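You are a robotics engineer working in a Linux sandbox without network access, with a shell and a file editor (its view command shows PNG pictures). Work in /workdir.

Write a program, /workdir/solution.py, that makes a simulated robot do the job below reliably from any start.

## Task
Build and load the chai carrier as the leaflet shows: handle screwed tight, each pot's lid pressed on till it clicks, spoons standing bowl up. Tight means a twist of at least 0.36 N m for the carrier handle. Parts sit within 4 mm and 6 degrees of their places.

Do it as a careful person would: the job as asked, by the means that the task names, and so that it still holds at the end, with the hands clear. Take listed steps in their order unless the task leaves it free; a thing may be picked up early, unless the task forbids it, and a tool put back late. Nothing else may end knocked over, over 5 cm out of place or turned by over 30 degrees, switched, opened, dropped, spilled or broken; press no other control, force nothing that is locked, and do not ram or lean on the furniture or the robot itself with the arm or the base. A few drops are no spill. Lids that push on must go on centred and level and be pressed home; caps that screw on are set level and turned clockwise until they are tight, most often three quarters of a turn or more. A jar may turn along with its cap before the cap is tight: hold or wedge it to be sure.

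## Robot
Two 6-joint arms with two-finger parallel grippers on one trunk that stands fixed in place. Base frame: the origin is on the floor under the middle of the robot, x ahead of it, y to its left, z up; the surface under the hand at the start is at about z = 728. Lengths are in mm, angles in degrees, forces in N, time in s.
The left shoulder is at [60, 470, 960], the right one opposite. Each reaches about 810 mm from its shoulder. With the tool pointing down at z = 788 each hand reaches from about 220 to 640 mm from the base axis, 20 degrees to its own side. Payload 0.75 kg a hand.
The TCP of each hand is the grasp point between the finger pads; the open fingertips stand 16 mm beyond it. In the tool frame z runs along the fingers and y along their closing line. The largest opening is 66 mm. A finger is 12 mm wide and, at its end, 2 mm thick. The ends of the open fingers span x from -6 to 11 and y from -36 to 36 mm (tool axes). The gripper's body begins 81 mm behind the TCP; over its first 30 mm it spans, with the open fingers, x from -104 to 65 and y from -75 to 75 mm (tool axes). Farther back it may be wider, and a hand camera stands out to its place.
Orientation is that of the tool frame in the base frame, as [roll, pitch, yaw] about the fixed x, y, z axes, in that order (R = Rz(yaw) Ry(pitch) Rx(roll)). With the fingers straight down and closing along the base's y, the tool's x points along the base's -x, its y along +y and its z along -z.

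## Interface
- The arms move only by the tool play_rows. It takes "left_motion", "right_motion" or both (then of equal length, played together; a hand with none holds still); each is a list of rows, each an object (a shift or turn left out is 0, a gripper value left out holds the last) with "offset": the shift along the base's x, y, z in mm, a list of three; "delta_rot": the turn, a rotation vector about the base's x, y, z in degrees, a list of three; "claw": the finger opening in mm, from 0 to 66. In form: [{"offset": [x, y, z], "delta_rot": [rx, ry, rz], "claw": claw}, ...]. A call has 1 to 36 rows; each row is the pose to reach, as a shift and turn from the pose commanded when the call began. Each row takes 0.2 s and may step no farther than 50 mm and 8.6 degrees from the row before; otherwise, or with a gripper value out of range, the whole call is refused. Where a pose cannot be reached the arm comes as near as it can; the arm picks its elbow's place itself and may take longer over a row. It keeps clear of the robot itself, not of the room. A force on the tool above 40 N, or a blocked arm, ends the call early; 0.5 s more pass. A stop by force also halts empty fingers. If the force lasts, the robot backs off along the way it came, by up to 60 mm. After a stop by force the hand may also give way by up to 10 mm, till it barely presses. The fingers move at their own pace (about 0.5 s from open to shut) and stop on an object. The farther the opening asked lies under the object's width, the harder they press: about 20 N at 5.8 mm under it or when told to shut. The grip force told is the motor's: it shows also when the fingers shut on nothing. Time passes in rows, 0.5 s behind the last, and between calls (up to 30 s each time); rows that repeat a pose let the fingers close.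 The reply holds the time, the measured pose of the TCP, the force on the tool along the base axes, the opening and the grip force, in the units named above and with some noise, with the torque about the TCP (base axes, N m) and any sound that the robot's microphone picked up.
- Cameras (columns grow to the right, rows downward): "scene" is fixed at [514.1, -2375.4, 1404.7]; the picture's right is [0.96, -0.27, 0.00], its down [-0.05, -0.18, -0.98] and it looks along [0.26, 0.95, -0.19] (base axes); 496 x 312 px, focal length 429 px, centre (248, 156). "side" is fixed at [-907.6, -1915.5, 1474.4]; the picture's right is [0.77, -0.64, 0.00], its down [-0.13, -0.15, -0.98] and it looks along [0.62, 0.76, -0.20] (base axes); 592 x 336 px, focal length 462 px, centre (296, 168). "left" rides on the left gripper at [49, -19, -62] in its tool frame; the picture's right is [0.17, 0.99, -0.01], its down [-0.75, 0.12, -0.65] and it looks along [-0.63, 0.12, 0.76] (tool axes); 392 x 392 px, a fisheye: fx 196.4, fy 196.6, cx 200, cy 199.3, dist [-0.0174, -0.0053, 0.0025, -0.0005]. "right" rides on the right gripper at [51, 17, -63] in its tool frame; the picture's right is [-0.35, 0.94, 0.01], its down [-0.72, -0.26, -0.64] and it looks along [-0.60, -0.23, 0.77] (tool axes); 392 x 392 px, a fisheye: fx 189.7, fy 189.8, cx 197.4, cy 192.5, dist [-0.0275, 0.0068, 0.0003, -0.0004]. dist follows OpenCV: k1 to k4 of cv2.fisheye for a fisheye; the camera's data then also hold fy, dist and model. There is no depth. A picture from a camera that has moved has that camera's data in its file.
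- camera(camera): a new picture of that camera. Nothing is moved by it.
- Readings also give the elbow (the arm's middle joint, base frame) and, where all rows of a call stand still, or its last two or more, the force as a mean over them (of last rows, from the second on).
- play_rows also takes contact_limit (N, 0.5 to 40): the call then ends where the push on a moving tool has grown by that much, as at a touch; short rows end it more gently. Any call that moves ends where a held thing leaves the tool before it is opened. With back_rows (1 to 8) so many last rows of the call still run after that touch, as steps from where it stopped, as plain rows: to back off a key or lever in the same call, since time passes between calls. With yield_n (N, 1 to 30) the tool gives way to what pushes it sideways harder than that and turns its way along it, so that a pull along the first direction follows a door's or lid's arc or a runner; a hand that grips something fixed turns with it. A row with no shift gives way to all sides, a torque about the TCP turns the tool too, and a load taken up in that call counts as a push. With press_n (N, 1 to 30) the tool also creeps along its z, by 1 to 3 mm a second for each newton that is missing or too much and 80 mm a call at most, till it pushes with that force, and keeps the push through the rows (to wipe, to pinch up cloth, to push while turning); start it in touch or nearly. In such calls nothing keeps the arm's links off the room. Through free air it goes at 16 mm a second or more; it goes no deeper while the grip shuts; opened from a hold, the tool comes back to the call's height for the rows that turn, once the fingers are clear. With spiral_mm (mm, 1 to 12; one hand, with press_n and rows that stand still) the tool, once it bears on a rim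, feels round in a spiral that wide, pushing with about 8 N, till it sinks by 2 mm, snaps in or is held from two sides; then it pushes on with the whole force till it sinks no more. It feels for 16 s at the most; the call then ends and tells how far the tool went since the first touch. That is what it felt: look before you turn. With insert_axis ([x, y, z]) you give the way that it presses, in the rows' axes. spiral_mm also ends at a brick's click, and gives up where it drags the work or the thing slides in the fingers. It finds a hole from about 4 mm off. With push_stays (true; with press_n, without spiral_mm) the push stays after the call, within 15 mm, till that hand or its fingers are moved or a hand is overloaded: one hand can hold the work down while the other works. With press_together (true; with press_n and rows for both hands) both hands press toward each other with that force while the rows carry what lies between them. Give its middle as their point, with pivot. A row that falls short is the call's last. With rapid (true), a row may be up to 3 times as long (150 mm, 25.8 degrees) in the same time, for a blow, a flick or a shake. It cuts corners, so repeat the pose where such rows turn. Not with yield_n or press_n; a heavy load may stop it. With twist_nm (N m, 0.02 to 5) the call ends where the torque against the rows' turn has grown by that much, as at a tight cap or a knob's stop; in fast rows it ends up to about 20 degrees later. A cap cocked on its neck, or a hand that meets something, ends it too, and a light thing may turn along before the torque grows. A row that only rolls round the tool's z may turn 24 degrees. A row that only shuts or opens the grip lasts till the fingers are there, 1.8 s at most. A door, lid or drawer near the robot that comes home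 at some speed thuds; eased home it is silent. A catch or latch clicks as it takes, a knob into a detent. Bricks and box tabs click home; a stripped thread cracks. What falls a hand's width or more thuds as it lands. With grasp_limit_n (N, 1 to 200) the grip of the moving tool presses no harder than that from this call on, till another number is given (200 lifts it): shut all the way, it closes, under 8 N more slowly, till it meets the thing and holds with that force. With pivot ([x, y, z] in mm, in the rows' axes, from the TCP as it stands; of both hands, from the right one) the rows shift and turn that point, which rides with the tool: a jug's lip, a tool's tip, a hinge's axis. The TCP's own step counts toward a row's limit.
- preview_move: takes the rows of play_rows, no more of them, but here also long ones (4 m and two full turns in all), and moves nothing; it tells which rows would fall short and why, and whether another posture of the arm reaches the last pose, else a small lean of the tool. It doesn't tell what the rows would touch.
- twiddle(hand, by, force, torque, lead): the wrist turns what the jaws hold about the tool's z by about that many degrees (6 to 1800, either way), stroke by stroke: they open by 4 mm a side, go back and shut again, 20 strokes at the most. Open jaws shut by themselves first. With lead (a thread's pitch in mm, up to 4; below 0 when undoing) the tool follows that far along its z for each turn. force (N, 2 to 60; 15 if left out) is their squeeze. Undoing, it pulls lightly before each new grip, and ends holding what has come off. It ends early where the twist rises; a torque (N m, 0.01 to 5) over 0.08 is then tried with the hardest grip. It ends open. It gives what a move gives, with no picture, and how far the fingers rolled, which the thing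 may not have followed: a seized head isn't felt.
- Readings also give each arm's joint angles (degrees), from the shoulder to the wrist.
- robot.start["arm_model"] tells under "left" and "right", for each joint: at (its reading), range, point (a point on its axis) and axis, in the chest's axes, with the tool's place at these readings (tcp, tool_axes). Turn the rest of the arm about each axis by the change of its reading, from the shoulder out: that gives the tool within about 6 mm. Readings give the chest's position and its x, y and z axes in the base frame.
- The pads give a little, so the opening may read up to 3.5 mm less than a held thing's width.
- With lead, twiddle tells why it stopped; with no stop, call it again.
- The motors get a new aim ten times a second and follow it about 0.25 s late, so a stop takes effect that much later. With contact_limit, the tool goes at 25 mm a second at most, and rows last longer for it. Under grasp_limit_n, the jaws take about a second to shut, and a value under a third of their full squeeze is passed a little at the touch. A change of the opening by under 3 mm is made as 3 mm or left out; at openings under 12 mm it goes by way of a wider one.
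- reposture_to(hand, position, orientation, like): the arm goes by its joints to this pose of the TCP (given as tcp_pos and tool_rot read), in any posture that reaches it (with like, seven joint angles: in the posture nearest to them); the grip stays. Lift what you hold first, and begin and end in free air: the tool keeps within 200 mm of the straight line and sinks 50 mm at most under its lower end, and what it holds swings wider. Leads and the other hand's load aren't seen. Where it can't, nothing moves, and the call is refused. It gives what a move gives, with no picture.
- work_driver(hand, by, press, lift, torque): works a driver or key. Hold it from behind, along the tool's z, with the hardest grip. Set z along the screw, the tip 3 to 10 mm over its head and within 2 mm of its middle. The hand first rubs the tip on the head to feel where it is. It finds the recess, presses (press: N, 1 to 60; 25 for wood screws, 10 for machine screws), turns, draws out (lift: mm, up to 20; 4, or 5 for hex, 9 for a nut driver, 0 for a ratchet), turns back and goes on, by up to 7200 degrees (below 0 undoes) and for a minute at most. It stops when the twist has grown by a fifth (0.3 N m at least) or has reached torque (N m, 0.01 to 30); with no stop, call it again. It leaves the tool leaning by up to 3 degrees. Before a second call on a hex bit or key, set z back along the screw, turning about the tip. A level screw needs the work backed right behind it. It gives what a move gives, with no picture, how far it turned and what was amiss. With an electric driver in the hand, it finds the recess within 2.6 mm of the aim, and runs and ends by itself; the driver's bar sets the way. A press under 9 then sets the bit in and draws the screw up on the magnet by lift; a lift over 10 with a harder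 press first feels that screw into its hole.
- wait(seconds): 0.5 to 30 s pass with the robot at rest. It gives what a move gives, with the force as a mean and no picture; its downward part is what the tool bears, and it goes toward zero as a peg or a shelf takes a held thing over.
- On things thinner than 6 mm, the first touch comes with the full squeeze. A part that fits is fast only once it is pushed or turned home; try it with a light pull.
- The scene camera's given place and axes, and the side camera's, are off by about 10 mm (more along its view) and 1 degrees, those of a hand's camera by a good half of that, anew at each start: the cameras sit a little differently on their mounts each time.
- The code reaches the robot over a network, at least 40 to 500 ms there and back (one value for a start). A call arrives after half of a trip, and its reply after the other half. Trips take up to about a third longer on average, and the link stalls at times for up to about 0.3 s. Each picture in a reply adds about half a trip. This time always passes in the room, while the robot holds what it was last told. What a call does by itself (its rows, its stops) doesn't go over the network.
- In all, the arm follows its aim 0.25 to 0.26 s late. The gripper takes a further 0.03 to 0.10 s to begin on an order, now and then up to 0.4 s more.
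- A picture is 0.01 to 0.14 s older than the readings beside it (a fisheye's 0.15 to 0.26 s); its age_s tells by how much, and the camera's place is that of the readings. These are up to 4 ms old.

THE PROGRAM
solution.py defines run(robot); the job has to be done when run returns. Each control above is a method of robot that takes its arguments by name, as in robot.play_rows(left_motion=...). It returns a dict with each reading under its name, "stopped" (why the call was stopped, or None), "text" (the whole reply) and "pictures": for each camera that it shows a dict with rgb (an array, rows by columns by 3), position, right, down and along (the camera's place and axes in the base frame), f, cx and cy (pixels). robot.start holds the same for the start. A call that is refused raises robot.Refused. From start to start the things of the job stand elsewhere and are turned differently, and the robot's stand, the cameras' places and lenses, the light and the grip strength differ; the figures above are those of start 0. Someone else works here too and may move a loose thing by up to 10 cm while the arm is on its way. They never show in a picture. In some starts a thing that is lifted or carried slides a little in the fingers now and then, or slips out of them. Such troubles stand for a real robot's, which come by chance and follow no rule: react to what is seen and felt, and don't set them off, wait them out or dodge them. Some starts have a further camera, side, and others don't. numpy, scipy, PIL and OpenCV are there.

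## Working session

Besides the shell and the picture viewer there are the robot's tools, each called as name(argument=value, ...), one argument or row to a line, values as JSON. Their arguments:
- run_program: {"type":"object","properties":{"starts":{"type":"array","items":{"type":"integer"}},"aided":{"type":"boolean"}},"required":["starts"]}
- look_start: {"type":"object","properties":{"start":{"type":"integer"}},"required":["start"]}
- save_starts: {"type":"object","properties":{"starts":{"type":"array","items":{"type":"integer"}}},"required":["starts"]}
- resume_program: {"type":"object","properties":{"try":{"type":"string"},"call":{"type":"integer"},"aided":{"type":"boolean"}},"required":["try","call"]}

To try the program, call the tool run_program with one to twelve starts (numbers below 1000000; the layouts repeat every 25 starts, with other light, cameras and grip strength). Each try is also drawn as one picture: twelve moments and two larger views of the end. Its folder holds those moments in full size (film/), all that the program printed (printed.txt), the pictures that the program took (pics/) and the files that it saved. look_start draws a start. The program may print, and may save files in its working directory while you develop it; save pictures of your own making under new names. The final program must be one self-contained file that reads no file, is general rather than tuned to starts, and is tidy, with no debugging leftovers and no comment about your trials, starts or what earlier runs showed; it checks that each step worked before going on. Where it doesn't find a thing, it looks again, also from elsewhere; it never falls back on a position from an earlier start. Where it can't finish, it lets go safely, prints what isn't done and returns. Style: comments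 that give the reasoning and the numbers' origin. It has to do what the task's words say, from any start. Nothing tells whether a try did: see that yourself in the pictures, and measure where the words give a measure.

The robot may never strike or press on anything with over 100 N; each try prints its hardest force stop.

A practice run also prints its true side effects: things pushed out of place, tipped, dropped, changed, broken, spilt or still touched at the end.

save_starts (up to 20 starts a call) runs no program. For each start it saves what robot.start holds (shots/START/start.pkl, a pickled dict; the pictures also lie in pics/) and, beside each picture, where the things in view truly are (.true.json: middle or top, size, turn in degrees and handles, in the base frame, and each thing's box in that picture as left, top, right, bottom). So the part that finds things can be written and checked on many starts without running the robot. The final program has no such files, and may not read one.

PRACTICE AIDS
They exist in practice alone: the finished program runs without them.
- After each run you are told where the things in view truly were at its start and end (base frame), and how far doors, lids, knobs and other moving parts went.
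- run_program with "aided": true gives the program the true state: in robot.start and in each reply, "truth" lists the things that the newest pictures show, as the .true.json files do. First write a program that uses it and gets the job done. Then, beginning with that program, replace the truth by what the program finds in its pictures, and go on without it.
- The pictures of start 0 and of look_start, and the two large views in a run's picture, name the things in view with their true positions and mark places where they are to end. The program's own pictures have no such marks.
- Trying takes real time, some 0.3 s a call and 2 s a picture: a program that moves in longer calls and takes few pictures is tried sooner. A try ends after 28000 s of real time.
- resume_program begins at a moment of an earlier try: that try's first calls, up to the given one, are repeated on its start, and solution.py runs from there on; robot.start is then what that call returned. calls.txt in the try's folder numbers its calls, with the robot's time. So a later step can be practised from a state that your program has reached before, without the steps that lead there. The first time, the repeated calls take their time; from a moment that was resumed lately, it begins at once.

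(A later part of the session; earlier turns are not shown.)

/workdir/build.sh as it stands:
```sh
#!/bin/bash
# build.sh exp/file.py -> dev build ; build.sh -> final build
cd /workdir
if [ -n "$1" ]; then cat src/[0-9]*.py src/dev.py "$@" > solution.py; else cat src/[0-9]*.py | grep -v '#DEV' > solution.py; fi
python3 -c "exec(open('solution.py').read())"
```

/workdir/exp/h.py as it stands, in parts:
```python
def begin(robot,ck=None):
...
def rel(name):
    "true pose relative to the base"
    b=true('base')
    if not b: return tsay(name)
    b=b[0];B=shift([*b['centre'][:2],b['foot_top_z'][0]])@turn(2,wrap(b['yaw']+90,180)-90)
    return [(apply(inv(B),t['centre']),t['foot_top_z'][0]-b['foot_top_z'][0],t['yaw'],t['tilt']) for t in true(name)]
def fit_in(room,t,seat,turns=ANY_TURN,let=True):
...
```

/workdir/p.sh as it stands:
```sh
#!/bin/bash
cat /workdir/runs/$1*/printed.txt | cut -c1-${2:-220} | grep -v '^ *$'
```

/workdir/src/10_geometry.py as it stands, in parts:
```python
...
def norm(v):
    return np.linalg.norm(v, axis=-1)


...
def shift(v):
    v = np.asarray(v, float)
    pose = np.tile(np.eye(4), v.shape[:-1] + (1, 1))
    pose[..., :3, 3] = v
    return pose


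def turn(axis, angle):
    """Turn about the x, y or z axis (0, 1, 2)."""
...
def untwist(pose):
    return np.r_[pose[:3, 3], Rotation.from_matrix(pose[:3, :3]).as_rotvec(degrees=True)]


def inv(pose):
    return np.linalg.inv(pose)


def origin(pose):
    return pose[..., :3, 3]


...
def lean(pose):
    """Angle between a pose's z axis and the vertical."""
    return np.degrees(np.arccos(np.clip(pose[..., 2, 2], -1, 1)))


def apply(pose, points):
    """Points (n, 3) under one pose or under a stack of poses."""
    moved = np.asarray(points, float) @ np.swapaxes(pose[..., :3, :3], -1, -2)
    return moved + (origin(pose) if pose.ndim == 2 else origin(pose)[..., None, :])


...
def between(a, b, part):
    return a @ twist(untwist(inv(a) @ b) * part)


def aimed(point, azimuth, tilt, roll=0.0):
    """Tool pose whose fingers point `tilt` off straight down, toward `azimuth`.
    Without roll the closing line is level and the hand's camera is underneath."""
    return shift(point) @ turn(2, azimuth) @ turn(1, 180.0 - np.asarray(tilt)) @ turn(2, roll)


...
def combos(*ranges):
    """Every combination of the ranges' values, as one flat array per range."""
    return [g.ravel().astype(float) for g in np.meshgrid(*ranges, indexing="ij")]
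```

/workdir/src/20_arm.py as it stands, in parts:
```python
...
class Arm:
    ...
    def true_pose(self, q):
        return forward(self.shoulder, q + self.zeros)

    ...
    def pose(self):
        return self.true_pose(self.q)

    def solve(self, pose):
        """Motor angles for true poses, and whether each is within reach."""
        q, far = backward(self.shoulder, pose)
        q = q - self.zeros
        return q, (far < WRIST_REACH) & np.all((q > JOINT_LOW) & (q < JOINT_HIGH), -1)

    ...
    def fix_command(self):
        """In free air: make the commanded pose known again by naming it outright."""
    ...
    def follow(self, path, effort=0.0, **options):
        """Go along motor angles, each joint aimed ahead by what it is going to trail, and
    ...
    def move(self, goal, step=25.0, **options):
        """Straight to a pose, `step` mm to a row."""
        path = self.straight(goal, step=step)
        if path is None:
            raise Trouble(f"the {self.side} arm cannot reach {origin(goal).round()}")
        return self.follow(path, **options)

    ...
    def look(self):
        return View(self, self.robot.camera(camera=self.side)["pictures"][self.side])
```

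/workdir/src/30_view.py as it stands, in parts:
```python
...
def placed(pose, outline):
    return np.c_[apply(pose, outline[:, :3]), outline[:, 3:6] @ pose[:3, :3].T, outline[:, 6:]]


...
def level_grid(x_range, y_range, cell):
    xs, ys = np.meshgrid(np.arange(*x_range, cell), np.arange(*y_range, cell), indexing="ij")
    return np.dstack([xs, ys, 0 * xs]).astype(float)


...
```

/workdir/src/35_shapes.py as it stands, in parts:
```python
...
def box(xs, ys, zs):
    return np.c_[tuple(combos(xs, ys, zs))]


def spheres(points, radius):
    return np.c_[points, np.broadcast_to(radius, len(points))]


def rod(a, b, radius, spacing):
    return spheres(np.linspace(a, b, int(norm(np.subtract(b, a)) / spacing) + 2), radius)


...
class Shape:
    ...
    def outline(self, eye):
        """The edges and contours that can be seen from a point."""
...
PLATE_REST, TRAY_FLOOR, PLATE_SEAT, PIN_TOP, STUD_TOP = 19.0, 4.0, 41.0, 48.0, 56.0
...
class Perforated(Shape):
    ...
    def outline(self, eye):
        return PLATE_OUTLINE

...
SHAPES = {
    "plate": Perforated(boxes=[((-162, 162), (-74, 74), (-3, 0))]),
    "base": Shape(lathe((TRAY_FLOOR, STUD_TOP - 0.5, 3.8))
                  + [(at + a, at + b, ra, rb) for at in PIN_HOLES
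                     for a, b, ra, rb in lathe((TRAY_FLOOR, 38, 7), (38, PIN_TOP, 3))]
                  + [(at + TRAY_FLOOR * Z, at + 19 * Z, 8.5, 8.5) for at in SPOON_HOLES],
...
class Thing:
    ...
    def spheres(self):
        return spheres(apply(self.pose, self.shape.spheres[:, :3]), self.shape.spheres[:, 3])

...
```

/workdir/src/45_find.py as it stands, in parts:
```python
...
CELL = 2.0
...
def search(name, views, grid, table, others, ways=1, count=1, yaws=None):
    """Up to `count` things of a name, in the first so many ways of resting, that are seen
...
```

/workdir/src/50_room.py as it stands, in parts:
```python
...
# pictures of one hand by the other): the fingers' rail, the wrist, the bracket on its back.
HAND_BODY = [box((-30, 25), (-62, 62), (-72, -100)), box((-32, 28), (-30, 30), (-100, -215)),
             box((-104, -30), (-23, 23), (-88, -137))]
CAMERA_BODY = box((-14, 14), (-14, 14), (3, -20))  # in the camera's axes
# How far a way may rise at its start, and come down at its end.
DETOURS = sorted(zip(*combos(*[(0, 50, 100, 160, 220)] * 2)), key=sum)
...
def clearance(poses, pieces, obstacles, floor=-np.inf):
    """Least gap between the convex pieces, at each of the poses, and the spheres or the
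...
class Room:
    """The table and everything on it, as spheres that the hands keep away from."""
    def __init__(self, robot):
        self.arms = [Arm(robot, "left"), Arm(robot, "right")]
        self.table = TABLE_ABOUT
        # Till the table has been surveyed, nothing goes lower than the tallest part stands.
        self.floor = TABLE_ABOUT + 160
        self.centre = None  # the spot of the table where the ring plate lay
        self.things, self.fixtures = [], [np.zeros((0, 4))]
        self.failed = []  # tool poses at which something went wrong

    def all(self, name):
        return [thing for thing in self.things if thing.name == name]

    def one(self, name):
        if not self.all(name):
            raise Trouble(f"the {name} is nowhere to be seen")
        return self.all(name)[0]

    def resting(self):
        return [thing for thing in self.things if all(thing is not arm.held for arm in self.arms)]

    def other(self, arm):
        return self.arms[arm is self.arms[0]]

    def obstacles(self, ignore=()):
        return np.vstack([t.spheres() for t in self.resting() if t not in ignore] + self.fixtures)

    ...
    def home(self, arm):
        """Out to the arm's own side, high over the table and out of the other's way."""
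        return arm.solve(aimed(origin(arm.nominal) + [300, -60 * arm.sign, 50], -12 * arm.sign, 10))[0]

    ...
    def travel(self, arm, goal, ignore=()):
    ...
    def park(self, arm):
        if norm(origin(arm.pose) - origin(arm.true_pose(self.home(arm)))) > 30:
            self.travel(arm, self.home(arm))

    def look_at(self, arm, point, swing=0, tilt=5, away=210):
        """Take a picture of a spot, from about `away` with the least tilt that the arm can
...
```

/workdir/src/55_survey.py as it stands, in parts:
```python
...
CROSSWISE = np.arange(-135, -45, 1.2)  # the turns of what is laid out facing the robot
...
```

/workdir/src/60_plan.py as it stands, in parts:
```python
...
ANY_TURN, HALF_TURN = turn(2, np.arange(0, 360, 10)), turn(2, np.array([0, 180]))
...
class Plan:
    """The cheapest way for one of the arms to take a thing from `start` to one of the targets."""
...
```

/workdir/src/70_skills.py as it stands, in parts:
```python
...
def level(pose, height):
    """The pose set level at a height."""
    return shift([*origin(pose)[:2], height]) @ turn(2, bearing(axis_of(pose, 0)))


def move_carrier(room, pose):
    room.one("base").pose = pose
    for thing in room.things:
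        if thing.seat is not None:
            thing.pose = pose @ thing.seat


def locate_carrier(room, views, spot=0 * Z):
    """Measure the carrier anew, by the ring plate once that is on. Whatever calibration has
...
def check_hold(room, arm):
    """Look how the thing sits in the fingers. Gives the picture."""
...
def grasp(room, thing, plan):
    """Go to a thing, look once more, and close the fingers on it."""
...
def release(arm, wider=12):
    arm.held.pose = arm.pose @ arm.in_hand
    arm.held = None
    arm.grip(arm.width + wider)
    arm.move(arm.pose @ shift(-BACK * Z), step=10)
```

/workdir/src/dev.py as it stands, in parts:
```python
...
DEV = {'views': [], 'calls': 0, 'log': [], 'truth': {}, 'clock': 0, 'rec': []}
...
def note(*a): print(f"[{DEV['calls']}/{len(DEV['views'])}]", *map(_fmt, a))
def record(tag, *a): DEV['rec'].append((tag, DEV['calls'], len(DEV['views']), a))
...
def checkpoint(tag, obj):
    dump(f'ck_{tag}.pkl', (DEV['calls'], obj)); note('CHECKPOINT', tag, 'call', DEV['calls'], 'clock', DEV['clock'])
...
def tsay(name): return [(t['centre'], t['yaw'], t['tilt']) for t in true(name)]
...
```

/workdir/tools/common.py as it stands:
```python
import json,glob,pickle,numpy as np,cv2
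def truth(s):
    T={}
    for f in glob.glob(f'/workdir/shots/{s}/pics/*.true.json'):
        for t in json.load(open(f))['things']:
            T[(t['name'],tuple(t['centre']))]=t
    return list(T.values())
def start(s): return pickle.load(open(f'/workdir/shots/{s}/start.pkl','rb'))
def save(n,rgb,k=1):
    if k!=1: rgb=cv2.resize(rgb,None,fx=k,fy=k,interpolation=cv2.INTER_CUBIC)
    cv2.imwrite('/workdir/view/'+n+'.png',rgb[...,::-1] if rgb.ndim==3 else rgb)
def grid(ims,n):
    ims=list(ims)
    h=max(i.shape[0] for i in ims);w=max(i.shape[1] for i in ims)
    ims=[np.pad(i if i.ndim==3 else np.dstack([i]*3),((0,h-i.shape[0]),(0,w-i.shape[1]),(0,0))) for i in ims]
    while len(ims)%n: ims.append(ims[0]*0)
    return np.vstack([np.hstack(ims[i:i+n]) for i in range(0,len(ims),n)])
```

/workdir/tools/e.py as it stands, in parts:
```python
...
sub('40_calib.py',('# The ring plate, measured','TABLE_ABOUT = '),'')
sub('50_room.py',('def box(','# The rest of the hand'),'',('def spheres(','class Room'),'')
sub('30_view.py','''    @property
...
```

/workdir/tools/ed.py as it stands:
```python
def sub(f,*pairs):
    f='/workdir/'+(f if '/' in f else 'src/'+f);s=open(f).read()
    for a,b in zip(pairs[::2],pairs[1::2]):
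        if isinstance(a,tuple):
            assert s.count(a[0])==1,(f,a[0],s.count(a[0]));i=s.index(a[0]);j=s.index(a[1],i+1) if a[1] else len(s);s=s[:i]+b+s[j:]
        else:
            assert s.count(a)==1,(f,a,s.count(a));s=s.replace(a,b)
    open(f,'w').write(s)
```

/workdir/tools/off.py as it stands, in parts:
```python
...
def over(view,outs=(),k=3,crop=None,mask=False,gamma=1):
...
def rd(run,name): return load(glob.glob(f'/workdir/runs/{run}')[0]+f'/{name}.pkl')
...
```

run_program(
  starts=[1,15],
  aided=true,
)

```text
start 1: the program ran to its end; ended at 211 s after 128 calls; force stops 0; side effects: none; picture: runs/014_start1/film.png
truly, at the start (base frame, mm): carrier base middle [566.0, -40.0, 757.0], turned -84.0 degrees; spacer sleeve middle [516.0, -291.0, 746.0], turned -34.0 degrees; ring plate middle [379.0, -43.0, 746.0], turned 92.0 degrees; cutting glass middle [344.0, 206.0, 771.0], turned -131.0 degrees; cutting glass middle [715.0, -369.0, 771.0], turned -26.0 degrees; cutting glass middle [532.0, 194.0, 771.0], turned 2.0 degrees; cutting glass middle [480.0, 296.0, 771.0], turned -136.0 degrees; cutting glass middle [419.0, -254.0, 771.0], turned -137.0 degrees; cutting glass middle [610.0, 317.0, 771.0], turned 9.0 degrees; white sugar pot middle [645.0, 257.0, 764.0], turned -180.0 degrees; green fennel pot middle [300.0, 313.0, 764.0], turned -36.0 degrees; stirring spoon middle [345.0, -321.0, 795.0], turned -37.0 degrees; stirring spoon middle [352.0, -362.0, 795.0], turned -47.0 degrees; carrier handle middle [347.0, -403.0, 740.0], turned 73.0 degrees; white pot lid middle [477.0, -378.0, 742.0], turned -88.0 degrees; green pot lid middle [654.0, -319.0, 742.0], turned 172.0 degrees
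truly, at the end (base frame, mm): carrier base middle [565.0, -40.0, 757.0], turned -84.0 degrees; spacer sleeve middle [566.0, -40.0, 751.0], turned -78.0 degrees; ring plate middle [566.0, -39.0, 769.0], turned 96.0 degrees; cutting glass middle [344.0, 206.0, 771.0], turned -131.0 degrees; cutting glass middle [715.0, -369.0, 771.0], turned -26.0 degrees; cutting glass middle [532.0, 194.0, 771.0], turned 2.0 degrees; cutting glass middle [480.0, 296.0, 771.0], turned -136.0 degrees; cutting glass middle [419.0, -254.0, 771.0], turned -137.0 degrees; cutting glass middle [610.0, 317.0, 771.0], turned 9.0 degrees; white sugar pot middle [645.0, 257.0, 764.0], turned -180.0 degrees; green fennel pot middle [300.0, 313.0, 764.0], turned -36.0 degrees; stirring spoon middle [345.0, -321.0, 795.0], turned -37.0 degrees; stirring spoon middle [352.0, -362.0, 795.0], turned -47.0 degrees; carrier handle middle [347.0, -403.0, 740.0], turned 73.0 degrees; white pot lid middle [477.0, -378.0, 742.0], turned -88.0 degrees; green pot lid middle [654.0, -319.0, 742.0], turned 172.0 degrees

start 15: the program ran to its end; ended at 203 s after 86 calls; force stops 0; side effects: none; picture: runs/014_start15/film.png
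truly, at the start (base frame, mm): carrier base middle [512.0, 19.0, 748.0], turned -81.0 degrees; spacer sleeve middle [263.0, -284.0, 737.0], turned -174.0 degrees; ring plate middle [339.0, -1.0, 738.0], turned -81.0 degrees; cutting glass middle [496.0, -198.0, 763.0], turned -111.0 degrees; cutting glass middle [287.0, 370.0, 763.0], turned 64.0 degrees; cutting glass middle [402.0, 221.0, 763.0], turned -10.0 degrees; cutting glass middle [413.0, 342.0, 763.0], turned 129.0 degrees; cutting glass middle [472.0, 285.0, 763.0], turned -13.0 degrees; cutting glass middle [596.0, -193.0, 763.0], turned 42.0 degrees; white sugar pot middle [281.0, 220.0, 755.0], turned 19.0 degrees; green fennel pot middle [610.0, 386.0, 755.0], turned -117.0 degrees; stirring spoon middle [344.0, -273.0, 786.0], turned -108.0 degrees; stirring spoon middle [354.0, -316.0, 786.0], turned -97.0 degrees; carrier handle middle [427.0, -346.0, 732.0], turned 134.0 degrees; white pot lid middle [588.0, -306.0, 734.0], turned -150.0 degrees; green pot lid middle [685.0, -253.0, 734.0], turned 26.0 degrees
truly, at the end (base frame, mm): carrier base middle [512.0, 19.0, 748.0], turned -81.0 degrees; spacer sleeve middle [263.0, -284.0, 737.0], turned -174.0 degrees; ring plate middle [339.0, -1.0, 738.0], turned -81.0 degrees; cutting glass middle [496.0, -198.0, 763.0], turned -111.0 degrees; cutting glass middle [287.0, 370.0, 763.0], turned 64.0 degrees; cutting glass middle [402.0, 221.0, 763.0], turned -10.0 degrees; cutting glass middle [413.0, 342.0, 763.0], turned 129.0 degrees; cutting glass middle [472.0, 285.0, 763.0], turned -13.0 degrees; cutting glass middle [596.0, -193.0, 763.0], turned 42.0 degrees; white sugar pot middle [281.0, 220.0, 755.0], turned 19.0 degrees; green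 fennel pot middle [610.0, 386.0, 755.0], turned -117.0 degrees; stirring spoon middle [344.0, -273.0, 786.0], turned -108.0 degrees; stirring spoon middle [354.0, -316.0, 786.0], turned -97.0 degrees; carrier handle middle [427.0, -346.0, 732.0], turned 134.0 degrees; white pot lid middle [588.0, -306.0, 734.0], turned -150.0 degrees; green pot lid middle [685.0, -253.0, 734.0], turned 26.0 degrees
```

```bash
cd /workdir && sed -i "s/grep -v '^ \*\$'/grep -v -e '^ *\$' -e '[~^]\\\\{3\\\\}' | tr -s ' '/" p.sh && ./p.sh 014 && cat > tools/ov.py <<'E'
from off import *
# ov.py RUN idx : overlays of recorded fits
V=rd(sys.argv[1],'views');R=rd(sys.argv[1],'rec');idx=eval('np.r_['+sys.argv[2]+']');n=int(sys.argv[3]) if len(sys.argv)>3 else 4
ims=[]
for i in idx:
    if i>=len(V): continue
    v=V[i];outs=[placed(a[2],SHAPES[a[1].split()[-1]].outline(apply(inv(a[2]),v.eye))) for tag,_,_,a in R if tag in('hold','seen','carrier') and a[0]==v.index]
    ims.append(cv2.putText(over(v,outs,k=4/n,gamma=.8).copy(),str(v.index),(5,20),0,.6,(255,255,0),2))
save('a',grid(ims,min(n,len(ims))))
E
cd tools; python3 ov.py 014_start1 38:50
```

```text
[45/20] calibration misfit [2.1 1.6 1.9 1.4 7.2 3.3 3. 1. 1.5 3.1 1.3 2.5 3.2 1.5 2.2 2. 1.7 2.9 2.1 3.8]
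[82/38] spoon [-22. 0. 6.] 1.64 1.32
[82/38] spoon [22. 0. 6.] 1.6 1.3
[82/38] missing [] 18
[82/38] CHECKPOINT stock call 82 clock 125.2
[82/38] PLAN sleeve right 1.86 28.01 27.8 [ 0.8 0. 29.8]
[86/39] seen sleeve 1.91 [-0.2 0.8 -0.2 0. -0. 0. ]
[91/39] at [-0.5 0.3 0.4 -0. -0.2 -0. ]
[92/39] width 19.4 [-0.9 -0.1 0.6 -0. -0.2 -0. ]
[94/40] hold sleeve 1.0 47 [-0.4 0.1 0.1 0. 0. -0. ] 19.4
[97/41] hold sleeve 0.91 47 [ 0.1 -0. -0.2 0.2 -0. -0.1] 19.4
[97/41] carrier 0.95 236 [-0.7 0.1 -0.1 -0.4 0.2 0.1]
[99/41] over [-0. 0.5 2.5]
[100/41] enter 1.0 [ 0.4 -0.4 -6.3] [-13.1 -11.1 3. ] [-27. 25. -4.] 19.4 33.1
[102/42] down True [0.4 0.2 0.4] [(array([-0., 0., 22.]), 5.0, -78.0, 0)]
[105/43] let [(array([-0., 0., 22.]), 5.0, -78.0, 0)]
[105/43] CHECKPOINT sleeve call 105 clock 182.4
[105/43] PLAN plate right 1.59 21.0 21.0 [-0. 39.8 5. ]
[108/44] seen plate 1.96 [ 0.1 -0.7 -1. 0. 0. 0.1]
[112/44] at [-1.1 -0. -0.8 0. -0.3 -0.1]
[113/44] width 47.0 [-1.3 1.1 -1.3 -0.2 -0.2 -0.2]
[115/45] hold plate 0.93 168 [-1.4 -0.3 -1.3 -0.4 4.5 -0. ] 47.0
[117/46] hold plate 0.92 169 [-0.1 -0.2 -0.1 -0.1 0.7 -0.1] 47.0
[117/46] carrier 0.85 163 [ 0.7 1.1 0.5 -0.1 0.4 -0.4]
[122/46] over [-1.6 -2.2 1.1]
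[123/46] enter 1.0 [ -1.5 0.7 -10.1] [-8.8 -8.9 1.6] [-24. 36. -11.] 47.0 32.5
[125/47] down True [-1. 0.4 -0.1] [(array([-0.9, 1.1, 40. ]), 38.0, 96.0, 0)]
[128/48] let [(array([-0.9, 1.1, 40. ]), 39.0, 96.0, 0)]
[128/48] CHECKPOINT plate call 128 clock 211.0
real 234 cpu 36
[46/20] calibration misfit [0.8 0.9 1.4 2.5 3.8 1. 1.3 1.5 1.2 2.6 1.5 1.4 1.3 1.5 1.8 1.2 1.4 2.6 1.5 2.4]
[83/38] spoon [-22. 0. 6.] 1.71 1.68
[83/38] spoon [22. 0. 6.] 1.69 1.58
[83/38] spoon [-101.6 -85.5 6.5] 0.99 0.82
[83/38] missing [] 18
[83/38] CHECKPOINT stock call 83 clock 167.2
[83/38] PLAN sleeve right 2.1 34.99 34.84 [-3.8 -0. 27. ]
[86/38] robot says {'right hand out of reach, approached as far as the arm can': "row 17 (row 17: the arm would meet the robot's body; short by 3.0 mm and 0.0 degrees)"}
Traceback (most recent call last):
 File "solution.py", line 1503, in run
 try: experiment(Spy(robot))
 File "solution.py", line 1539, in experiment
 fit_in(room,room.one('sleeve'),4*Z)
 File "solution.py", line 1529, in fit_in
 grasp(room,t,p);a.move(shift(STROKE[t.kind]*Z)@a.pose,step=10);check_hold(room,a)
 File "solution.py", line 1390, in grasp
 room.travel(arm, arm.solve(thing.pose @ grip @ shift(-BACK * Z))[0])
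 File "solution.py", line 1179, in travel
 raise Trouble(f"the {arm.side} arm was stopped on its way: {stopped}")
<run_path>.Trouble: the right arm was stopped on its way: row 17 (row 17: the arm would meet the robot's body; short by 3.0 mm and 0.0 degrees)
real 197 cpu 35
```

View /workdir/view/a.png

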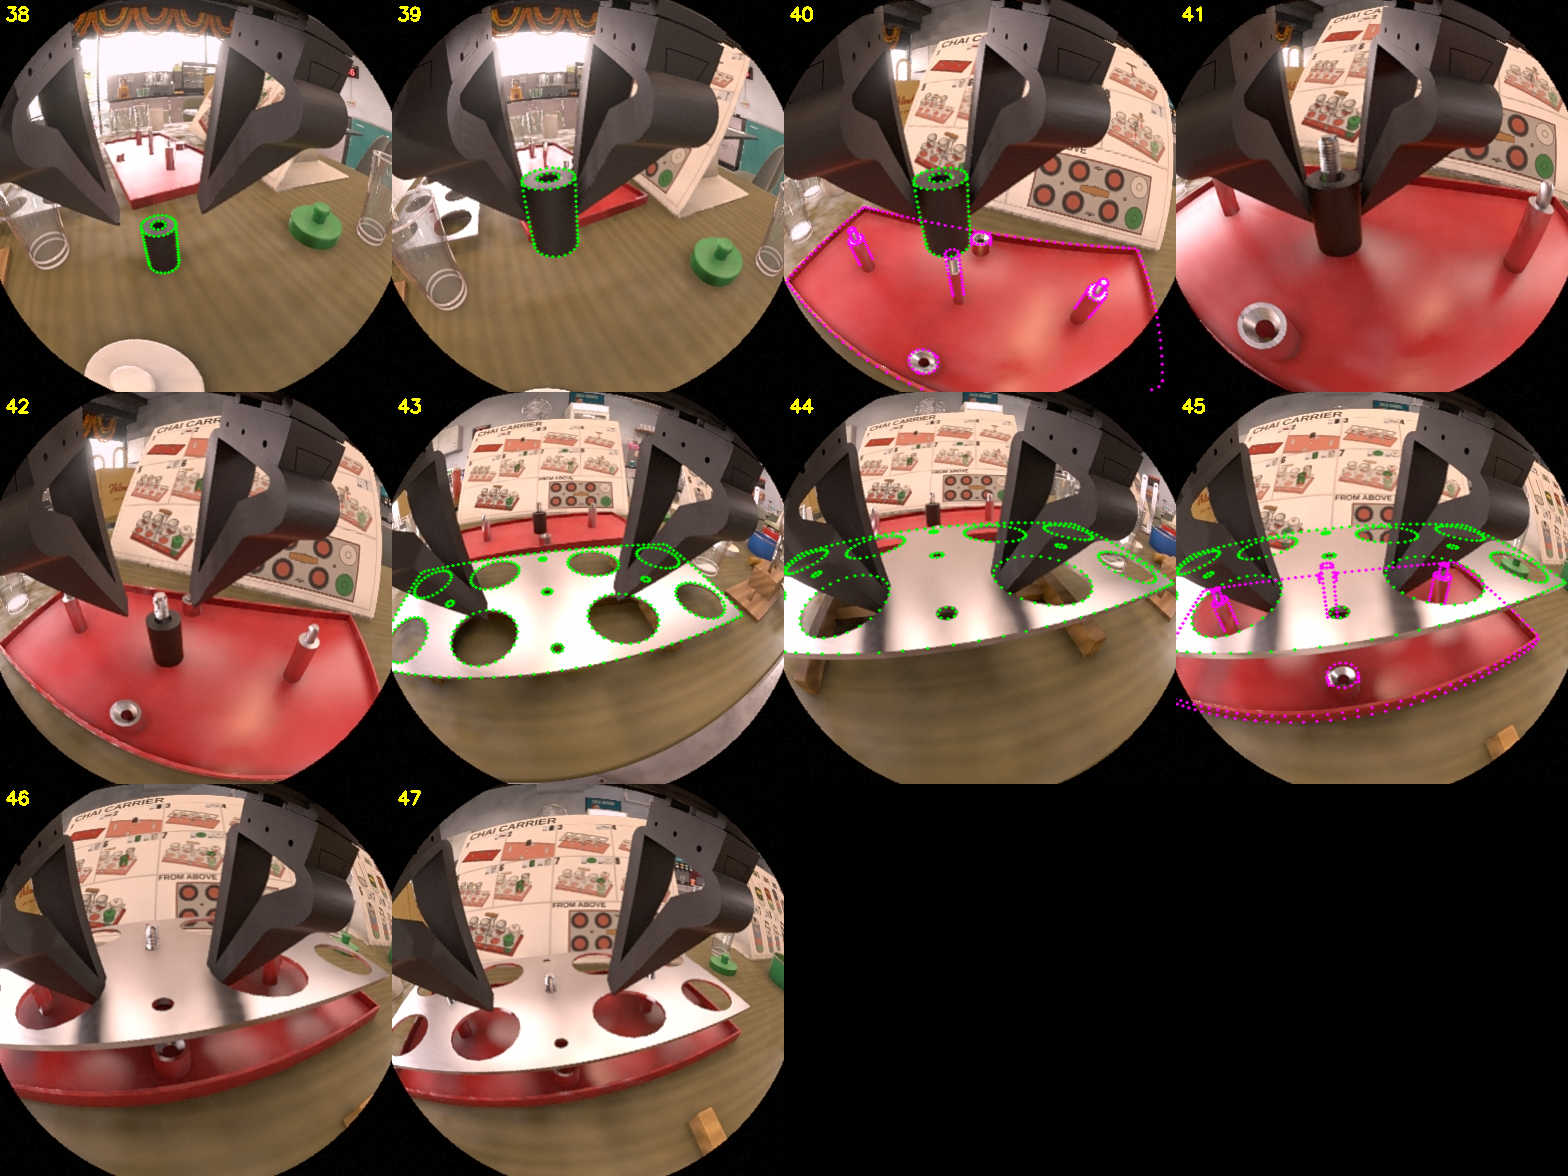

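```bash
cd /workdir/tools && python3 -c "
from off import *
R=rd('014_start15','rec');a=[x for x in R if x[0]=='follow'][-1][3];print(a[2][12:],a[3]);L=rd('014_start15','log');print(L[-1][3]['text'][:900])
"; sed -n 1,30p ../exp/e4.py | cut -c1-200; python3 -c "
import cv2;im=cv2.imread('/workdir/runs/014_start15/film.png');print(im.shape)"; ls ../runs/014_start15/film
```

```text
[[ 56.51  17.36 114.13 -21.94  73.29 -22.51]
 [ 59.85  19.91 113.95 -23.37  73.6  -24.26]
 [ 63.2   22.45 113.77 -24.8   73.91 -26.01]
 [ 63.18  26.05 114.19 -25.3   70.19 -24.43]
 [ 63.16  29.85 114.2  -25.9   66.66 -22.86]] [ 63.28  28.96 114.08 -25.72  66.95 -22.89]
clock: 202.3
left_tcp_pos: [356.0, 415.5, 1012.0]
left_tool_rot: [177.5, 7.6, 166.7]
left_wrist_force: [-1.7, -0.8, -7.9]
left_torque: [-0.08, -0.33, 0.02]
left_gripper_width: 65.9
left_grip_force: 0.0
left_joint angles: [12.0, -15.1, 0.0, 115.7, -2.5, 71.7, -0.6]
left_elbow: [40.0, 474.2, 1265.1]
right_tcp_pos: [262.9, -244.4, 791.6]
right_tool_rot: [-177.4, -35.7, -78.1]
right_wrist_force: [1.6, 3.8, 5.1]
right_torque: [-0.2, 0.11, -0.12]
right_gripper_width: 40.0
right_grip_force: 0.1
right_joint angles: [63.3, 29.1, 0.0, 114.0, -25.8, 67.0, -22.9]
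right_elbow: [149.0, -293.3, 1192.9]
right hand out of reach, approached as far as the arm can: row 17 (row 17: the arm would meet the robot's body; short by 3.0 mm and 0.0 degrees)
right joints allow a turn about the tool's z of: [0.0, -10.0]
chest position: [-0.0, -0.1, 959.9]
chest axes: [[1.0, 0.0, 0.0], [0.0, 1.0, 0.0], [0.0, 0.0, 1.0]
def experiment(robot):
    room=Room(robot);L,R=room.arms;L.fix_command()
    p=np.array([560,470,950.]);room.travel(L,L.solve(aimed(p,0,0))[0])
    for name,off,rot in(('z',[0,0,.2],[0,0,0]),('x',[-.2,0,0],[0,0,0]),('y',[0,.2,0],[0,0,0]),('pitch',[0,0,0],[0,.1,0]),('tiny',[0,0,.02],[0,0,0]),('z1',[0,0,1],[0,0,0])):
        out=[]
        for k in range(16):
            L.read(robot.play_rows(left_motion=[dict(offset=off,delta_rot=rot)]*3));r=L.reply
            out.append(np.r_[r['left_tcp_pos'],np.mod(np.add(r['left_tool_rot'],[0,180,0]),360),r.get('left_mean force',r['left_wrist_force'])])
        out=np.array(out);out[:,:6]-=out[0,:6];print(name)
        for i,n in enumerate('x y z r p w fx fy fz'.split()):print('  ',n,*np.int32((out[:,i]*10).round()))
(1000, 1280, 3)
00_0s.png
01_12s.png
02_27s.png
03_48s.png
04_66s.png
05_81s.png
06_94s.png
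07_109s.png
08_124s.png
09_149s.png
10_167s.png
11_203s.png
```

View /workdir/runs/014_start15/film.png

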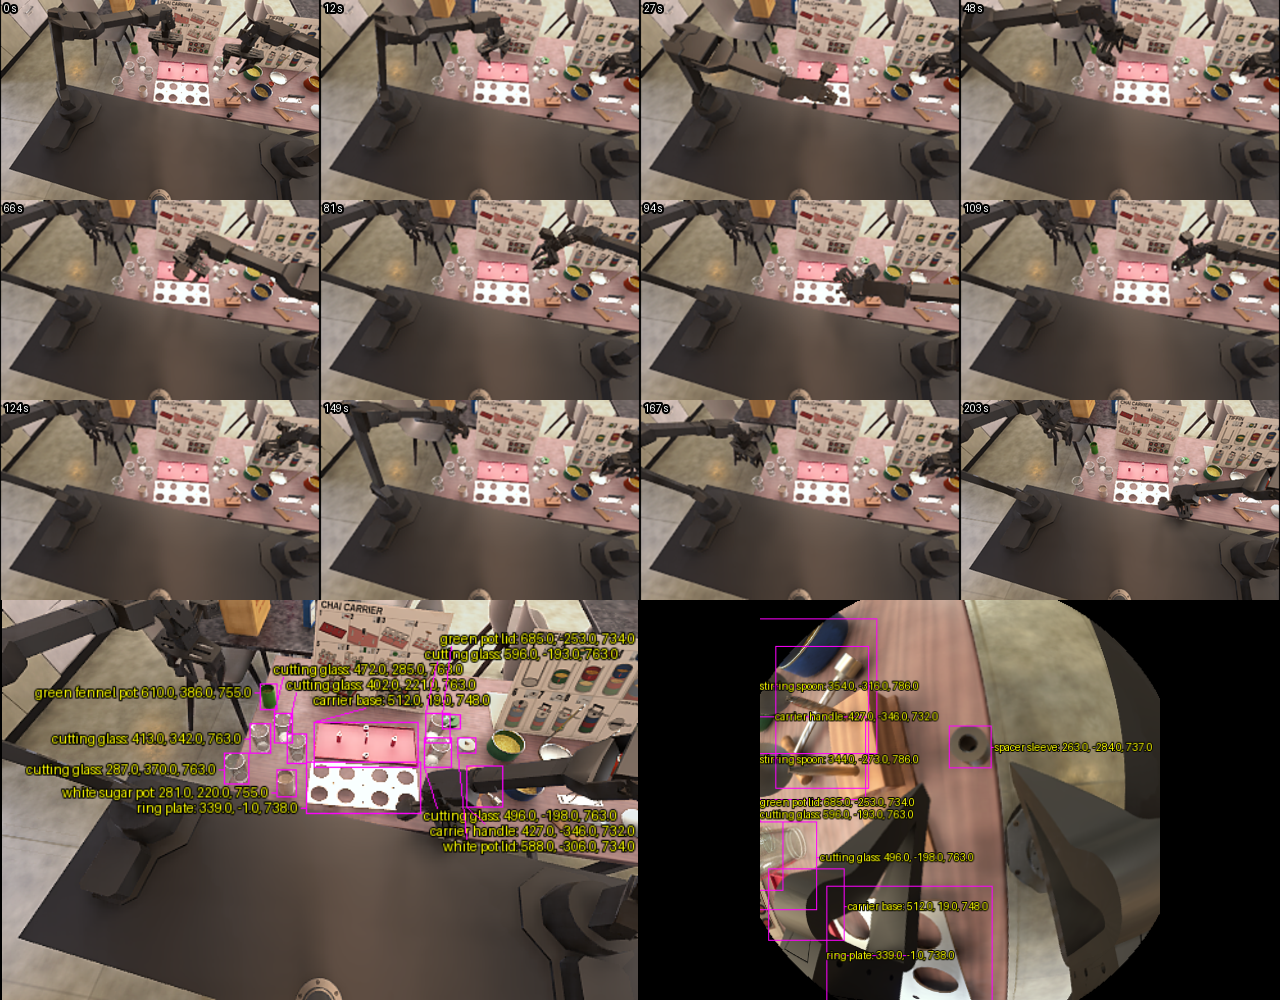

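```bash
cd /workdir && cat > exp/e6.py <<'E'
import re
def experiment(robot):
    room=Room(robot);L,R=room.arms;R.fix_command();L.fix_command();room.travel(L,room.home(L))
    def ok(poses):
        rows=[{"offset": (origin(p)-origin(R.command)).tolist(),"delta_rot": untwist(p@inv(R.command))[3:].tolist()} for p in poses]
        r=robot._r.preview_move(right_motion=rows);return r['text']
    first=True
    for y in (-250,-450,-60):
      for az,tilt,roll in ((0,0,0),(90,0,0),(150,0,0),(90,35,0),(0,35,0),(45,20,0),(0,60,0)):
        out=[]
        for z in (740,770,800,840,900):
            xs=np.arange(400,95,-10.)
            t=ok([aimed([400,y,950],az,tilt,roll)]+[aimed([x,y,z],az,tilt,roll) for x in xs])
            if first: print(t[:600]);first=False
            m=re.search(r'rows? (\d+)[^:(]*: ([^;]*)',t)
            out.append((z,int(410-10*(int(m[1])-1)),m[2][-14:]) if m else None)
        print(y,az,tilt,out)
E
./build.sh exp/h.py exp/e6.py
```

```text
(no output)
```

run_program(
  starts=[15],
  aided=true,
)

```text
start 15: the program ran to its end; ended at 55 s after 108 calls; force stops 0; side effects: none; picture: runs/015_start15/film.png
truly, at the start (base frame, mm): carrier base middle [512.0, 19.0, 748.0], turned -81.0 degrees; spacer sleeve middle [263.0, -284.0, 737.0], turned -174.0 degrees; ring plate middle [339.0, -1.0, 738.0], turned -81.0 degrees; cutting glass middle [496.0, -198.0, 763.0], turned -111.0 degrees; cutting glass middle [287.0, 370.0, 763.0], turned 64.0 degrees; cutting glass middle [402.0, 221.0, 763.0], turned -10.0 degrees; cutting glass middle [413.0, 342.0, 763.0], turned 129.0 degrees; cutting glass middle [472.0, 285.0, 763.0], turned -13.0 degrees; cutting glass middle [596.0, -193.0, 763.0], turned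 42.0 degrees; white sugar pot middle [281.0, 220.0, 755.0], turned 19.0 degrees; green fennel pot middle [610.0, 386.0, 755.0], turned -117.0 degrees; stirring spoon middle [344.0, -273.0, 786.0], turned -108.0 degrees; stirring spoon middle [354.0, -316.0, 786.0], turned -97.0 degrees; carrier handle middle [427.0, -346.0, 732.0], turned 134.0 degrees; white pot lid middle [588.0, -306.0, 734.0], turned -150.0 degrees; green pot lid middle [685.0, -253.0, 734.0], turned 26.0 degrees
truly, at the end (base frame, mm): carrier base middle [512.0, 19.0, 748.0], turned -81.0 degrees; spacer sleeve middle [263.0, -284.0, 737.0], turned -174.0 degrees; ring plate middle [339.0, -1.0, 738.0], turned -81.0 degrees; cutting glass middle [496.0, -198.0, 763.0], turned -111.0 degrees; cutting glass middle [287.0, 370.0, 763.0], turned 64.0 degrees; cutting glass middle [402.0, 221.0, 763.0], turned -10.0 degrees; cutting glass middle [413.0, 342.0, 763.0], turned 129.0 degrees; cutting glass middle [472.0, 285.0, 763.0], turned -13.0 degrees; cutting glass middle [596.0, -193.0, 763.0], turned 42.0 degrees; white sugar pot middle [281.0, 220.0, 755.0], turned 19.0 degrees; green fennel pot middle [610.0, 386.0, 755.0], turned -117.0 degrees; stirring spoon middle [344.0, -273.0, 786.0], turned -108.0 degrees; stirring spoon middle [354.0, -316.0, 786.0], turned -97.0 degrees; carrier handle middle [427.0, -346.0, 732.0], turned 134.0 degrees; white pot lid middle [588.0, -306.0, 734.0], turned -150.0 degrees; green pot lid middle [685.0, -253.0, 734.0], turned 26.0 degrees
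```

```bash
cd /workdir && ./p.sh 015 400
```

```text
right hand would fall short: row 19, 20, 21, 22, 23, 24, 25, 26, 27, 28, 29, 30, 31, 32 (row 19: the arm would meet the robot's body; short by 13.0 mm and 0.0 degrees; no clear posture reaches the last pose from here)
-250 0 0 [(740, 230, "e robot's body"), (770, 200, "e robot's body"), (800, 190, "e robot's body"), (840, 180, "e robot's body"), None]
-250 90 0 [(740, 250, "e robot's body"), (770, 230, "e robot's body"), (800, 230, "e robot's body"), (840, 210, "e robot's body"), None]
-250 150 0 [(740, 270, "e robot's body"), (770, 220, "e robot's body"), (800, 220, "e robot's body"), (840, 190, "e robot's body"), None]
-250 90 35 [(740, 250, "e robot's body"), (770, 250, "e robot's body"), (800, 230, "e robot's body"), (840, 210, "e robot's body"), None]
-250 0 35 [(740, 280, "e robot's body"), (770, 270, "e robot's body"), (800, 270, "e robot's body"), (840, 180, "e robot's body"), None]
-250 45 20 [(740, 270, ' the shoulder)'), (770, 260, 'm this posture'), (800, 240, "e robot's body"), (840, 210, "e robot's body"), None]
-250 0 60 [(740, 370, ' the shoulder)'), (770, 330, "e robot's body"), (800, 300, "e robot's body"), (840, 280, "e robot's body"), None]
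-450 0 0 [(740, 240, "e robot's body"), (770, 230, "e robot's body"), (800, 220, "e robot's body"), (840, 190, "e robot's body"), (900, 170, "e robot's body")]
-450 90 0 [(740, 250, "e robot's body"), (770, 240, "e robot's body"), (800, 230, "e robot's body"), (840, 220, "e robot's body"), (900, 190, "e robot's body")]
-450 150 0 [(740, 270, "e robot's body"), (770, 260, "e robot's body"), (800, 240, "e robot's body"), (840, 210, "e robot's body"), (900, 180, "e robot's body")]
-450 90 35 [(740, 250, "e robot's body"), (770, 250, "e robot's body"), (800, 240, "e robot's body"), (840, 230, "e robot's body"), (900, 190, "e robot's body")]
-450 0 35 [(740, 400, 'm this posture'), (770, 400, 'm this posture'), (800, 400, 'm this posture'), (840, 400, 'm this posture'), (900, 210, "e robot's body")]
-450 45 20 [(740, 260, "e robot's body"), (770, 250, "e robot's body"), (800, 240, "e robot's body"), (840, 230, "e robot's body"), (900, 190, "e robot's body")]
-450 0 60 [(740, 400, ' the shoulder)'), (770, 400, ' the shoulder)'), (800, 400, ' the shoulder)'), (840, 400, ' the shoulder)'), (900, 300, "e robot's body")]
-60 0 0 [(740, 240, "e robot's body"), (770, 200, "e robot's body"), (800, 190, "e robot's body"), (840, 180, "e robot's body"), None]
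-60 90 0 [(740, 250, "e robot's body"), (770, 230, "e robot's body"), (800, 230, "e robot's body"), (840, 210, "e robot's body"), None]
-60 150 0 [(740, 270, "e robot's body"), (770, 220, "e robot's body"), (800, 220, "e robot's body"), (840, 190, "e robot's body"), None]
-60 90 35 [(740, 250, "e robot's body"), (770, 250, "e robot's body"), (800, 230, "e robot's body"), (840, 210, "e robot's body"), None]
-60 0 35 [(740, 280, "e robot's body"), (770, 270, "e robot's body"), (800, 270, "e robot's body"), (840, 180, "e robot's body"), None]
-60 45 20 [(740, 260, "e robot's body"), (770, 250, "e robot's body"), (800, 240, "e robot's body"), (840, 210, "e robot's body"), None]
-60 0 60 [(740, 370, "e robot's body"), (770, 350, "e robot's body"), (800, 310, "e robot's body"), (840, 280, "e robot's body"), None]
real 46 cpu 1
```

```bash
cd /workdir/tools && python3 - <<'E'
from ed import sub
sub('50_room.py','box((-30, 25), (-62, 62), (-72, -100))','box((-30, 25), (-75, 75), (-76, -102))',
'[], [np.zeros((0, 4))]','[], [DECK]',
'# How far a way may','''# The robot's own deck, where rows are cut short: it ends at x = 180 and z = 840.
DECK = np.vstack([rod([x, -600, 820], [x, 600, 820], 21, 15) for x in (160, 125)]
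                 + [spheres(box([100], (-470, 470), [860]), 70)])
# How far a way may''')
from off import *
for s in range(25):
    T={t['name']:t for t in truth(s)};p=np.array(T['ring plate']['centre']);print(s,p[:2],round(np.hypot(p[0]-60,470-abs(p[1]))),end=' | ')
E
```

```text
0 [339.   1.] 546 | 1 [379. -43.] 533 | 2 [348. 142.] 436 | 3 [371.  29.] 540 | 4 [374. -25.] 545 | 5 [451. 146.] 508 | 6 [352. -33.] 526 | 7 [312. -82.] 463 | 8 [361. -62.] 507 | 9 [360.   3.] 555 | 10 [350.  88.] 480 | 11 [384.  39.] 539 | 12 [360.  -7.] 552 | 13 [410.  35.] 558 | 14 [375. -47.] 527 | 15 [339.  -1.] 546 | 16 [330.  95.] 462 | 17 [372.  23.] 545 | 18 [ 391. -104.] 493 | 19 [369. 122.] 465 | 20 [ 405. -137.] 479 | 21 [395. -22.] 559 | 22 [424. -87.] 528 | 23 [ 383. -107.] 486 | 24 [375. -39.] 534 | 
```

```bash
cd /workdir && cat > src/80_job.py <<'E'
# --------------------------------------------------------------------------------------
# The job.
# --------------------------------------------------------------------------------------
CARRIER_BODY = box((-165, 165), (-77, 77), (0, PLATE_SEAT))


def tow_way(room, goal):
    """Poses by which the carrier slides to about the goal, keeping as far as it can from
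    what stands beside its way, and the least gap. Found stage by stage on a lattice."""
    base = room.one("base")
    stages = int(norm(origin(goal) - origin(base.pose)) / 8) + 2
    line = np.array([between(base.pose, goal, part) for part in np.linspace(0, 1, stages)])
    side, yaw = combos(np.arange(-60, 61, 4), np.arange(-22.5, 23, 1.5))
    poses = line[:, None] @ shift(np.outer(side, X)) @ turn(2, yaw)
    others = room.obstacles([thing for thing in room.things if thing is base or thing.seat is not None
                             or thing.kind == "rest"])
    gaps = np.array([clearance(row, [CARRIER_BODY], others) for row in poses])
    costs = np.exp(-gaps / 4) + 0.01 * ((side / 30)**2 + (yaw / 10)**2)
    # In the end one hand has to stand upright over the stud: 560 mm from its shoulder at most.
    far = np.min([norm((origin(poses[-1]) - origin(arm.shoulder))[:, :2]) for arm in room.arms], 0)
    costs[-1] = 4 * costs[-1] + 0.1 * np.maximum(far - 555, 0)
    steps = cdist(*[np.c_[side / 4, yaw / 1.5]] * 2)
    steps = np.where(steps < 1.5, 0.004 * steps, np.inf)
    total, came = np.where((side == 0) & (yaw == 0), 0, np.inf), []
    for cost in costs[1:]:
        came.append((total + steps).argmin(1))
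        total = (total + steps).min(1) + cost
    way = [total.argmin()]
    for before in came[::-1]:
        way.insert(0, before[way[0]])
    return poses[np.arange(stages), way], gaps[np.arange(stages), way].min()


E
cat >> exp/h.py <<'E'
def swap(room):
    base,plate=room.one('base'),room.one('plate')
    near=min(room.arms,key=lambda a:norm(origin(a.shoulder)-base.middle));far=room.other(near)
    views=room.look_at(near,room.centre)+room.look_at(far,room.centre)
    rest=search('rest',views,level_grid((-150,150),(-200,200),CELL)+room.centre*[1,1,0],room.table,room.resting(),yaws=CROSSWISE)[0]
    for v in views: record('seen',v.index,'rest',rest.pose)
    note('rest',rest.merit,untwist(rest.pose));room.things.append(rest)
    room.rest_home,room.base_home=rest.pose,level(base.pose,room.table)
    way,gap=tow_way(room,level(rest.pose,origin(base.pose)[2]));note('tow gap',gap,untwist(inv(rest.pose)@way[-1]))
    p=Plan(room,rest,(room.base_home@shift(box((-60,-30,0,30,60),[0],[0]))[:,None]@HALF_TURN).reshape(-1,4,4),[far]);note(p.cost,origin(p.grip),lean(p.grip))
    grasp(room,rest,p);far.move(shift(30*Z)@far.pose,step=10);check_hold(room,far);room.park(far)
    p2=Plan(room,plate,way[-1]@plate.seat@HALF_TURN,[near]);note(p2.cost,origin(p2.grip),lean(p2.grip))
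    grasp(room,plate,p2);near.held=None;move_carrier(room,plate.pose@inv(plate.seat))
    q,ok=near.solve(way@inv(way[0])@near.pose);note(ok.all());near.follow(q[1:]);note('towed',untwist(inv(near.true_pose(q[-1]))@near.pose))
    near.held=plate;release(near);move_carrier(room,plate.pose@inv(plate.seat));locate_carrier(room,[near.look()]);note(rel('plate'),tsay('base'))
    room.park(near)
    goal=p.target@inv(far.in_hand);room.travel(far,far.solve(shift(30*Z)@goal)[0]);check_hold(room,far);goal=p.target@inv(far.in_hand);far.move(shift(-1*Z)@goal,step=6);release(far);room.park(far)
E
cat > exp/e7.py <<'E'
def experiment(robot):
    room=begin(robot,'/workdir/runs/014_start1/ck_plate.pkl');room.fixtures.append(DECK)
    swap(room)
    checkpoint('swap',(room,DEV['G']))
    a,goal,seat=fit_in(room,room.one('handle'),41*Z,let=False)
    o=room.other(a);room.look_at(o,origin(room.one('plate').pose)+30*Z,tilt=55,away=120)
    checkpoint('handle',(room,DEV['G']))
E
./build.sh exp/h.py exp/e7.py; tail -3 runs/014_start1/calls.txt | cut -c1-100
```

```text
126 209.3 s play_rows
127 211.0 s play_rows
128 211.1 s camera
```

resume_program(
  try="014_start1",
  call=128,
  aided=true,
)

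```text
start 1: the program ran to its end; ended at 221 s after 5 calls; force stops 0; side effects: none; picture: runs/016_start1/film.png
truly, at the start (base frame, mm): carrier base middle [566.0, -40.0, 757.0], turned -84.0 degrees; spacer sleeve middle [516.0, -291.0, 746.0], turned -34.0 degrees; ring plate middle [379.0, -43.0, 746.0], turned 92.0 degrees; cutting glass middle [344.0, 206.0, 771.0], turned -131.0 degrees; cutting glass middle [715.0, -369.0, 771.0], turned -26.0 degrees; cutting glass middle [532.0, 194.0, 771.0], turned 2.0 degrees; cutting glass middle [480.0, 296.0, 771.0], turned -136.0 degrees; cutting glass middle [419.0, -254.0, 771.0], turned -137.0 degrees; cutting glass middle [610.0, 317.0, 771.0], turned 9.0 degrees; white sugar pot middle [645.0, 257.0, 764.0], turned -180.0 degrees; green fennel pot middle [300.0, 313.0, 764.0], turned -36.0 degrees; stirring spoon middle [345.0, -321.0, 795.0], turned -37.0 degrees; stirring spoon middle [352.0, -362.0, 795.0], turned -47.0 degrees; carrier handle middle [347.0, -403.0, 740.0], turned 73.0 degrees; white pot lid middle [477.0, -378.0, 742.0], turned -88.0 degrees; green pot lid middle [654.0, -319.0, 742.0], turned 172.0 degrees
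truly, at the end (base frame, mm): carrier base middle [565.0, -40.0, 757.0], turned -84.0 degrees; spacer sleeve middle [566.0, -40.0, 751.0], turned -78.0 degrees; ring plate middle [566.0, -39.0, 769.0], turned 96.0 degrees; cutting glass middle [344.0, 206.0, 771.0], turned -131.0 degrees; cutting glass middle [715.0, -369.0, 771.0], turned -26.0 degrees; cutting glass middle [532.0, 194.0, 771.0], turned 2.0 degrees; cutting glass middle [419.0, -254.0, 771.0], turned -137.0 degrees; cutting glass middle [610.0, 317.0, 771.0], turned 9.0 degrees; white sugar pot middle [645.0, 257.0, 764.0], turned -180.0 degrees; green fennel pot middle [300.0, 313.0, 764.0], turned -36.0 degrees; stirring spoon middle [345.0, -321.0, 795.0], turned -37.0 degrees; stirring spoon middle [352.0, -362.0, 795.0], turned -47.0 degrees; carrier handle middle [347.0, -403.0, 740.0], turned 73.0 degrees; white pot lid middle [477.0, -378.0, 742.0], turned -88.0 degrees; green pot lid middle [654.0, -319.0, 742.0], turned 172.0 degrees; plate rest middle [379.0, -38.0, 737.0], turned -89.0 degrees
```

```bash
cd /workdir && ./p.sh 016; cd tools; python3 ov.py 016* 0:12
```

```text
[133/2] rest 2.08 [375.8 -42.1 727.3 -0. -0.1 -89.1]
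[133/2] tow gap 18.24 [-8. 0. 0.9 -0. 0.1 -0. ]
Traceback (most recent call last):
 File "solution.py", line 1539, in run
 try: experiment(Spy(robot))
 File "solution.py", line 1592, in experiment
 swap(room)
 File "solution.py", line 1582, in swap
 p=Plan(room,rest,(room.base_home@shift(box((-60,-30,0,30,60),[0],[0]))[:,None]@HALF_TURN).reshape(-1,4,4),[far]);note(p.cost,origin(p.grip),lean(p.grip))
AttributeError: 'Plan' object has no attribute 'grip'
real 10 cpu 2
```

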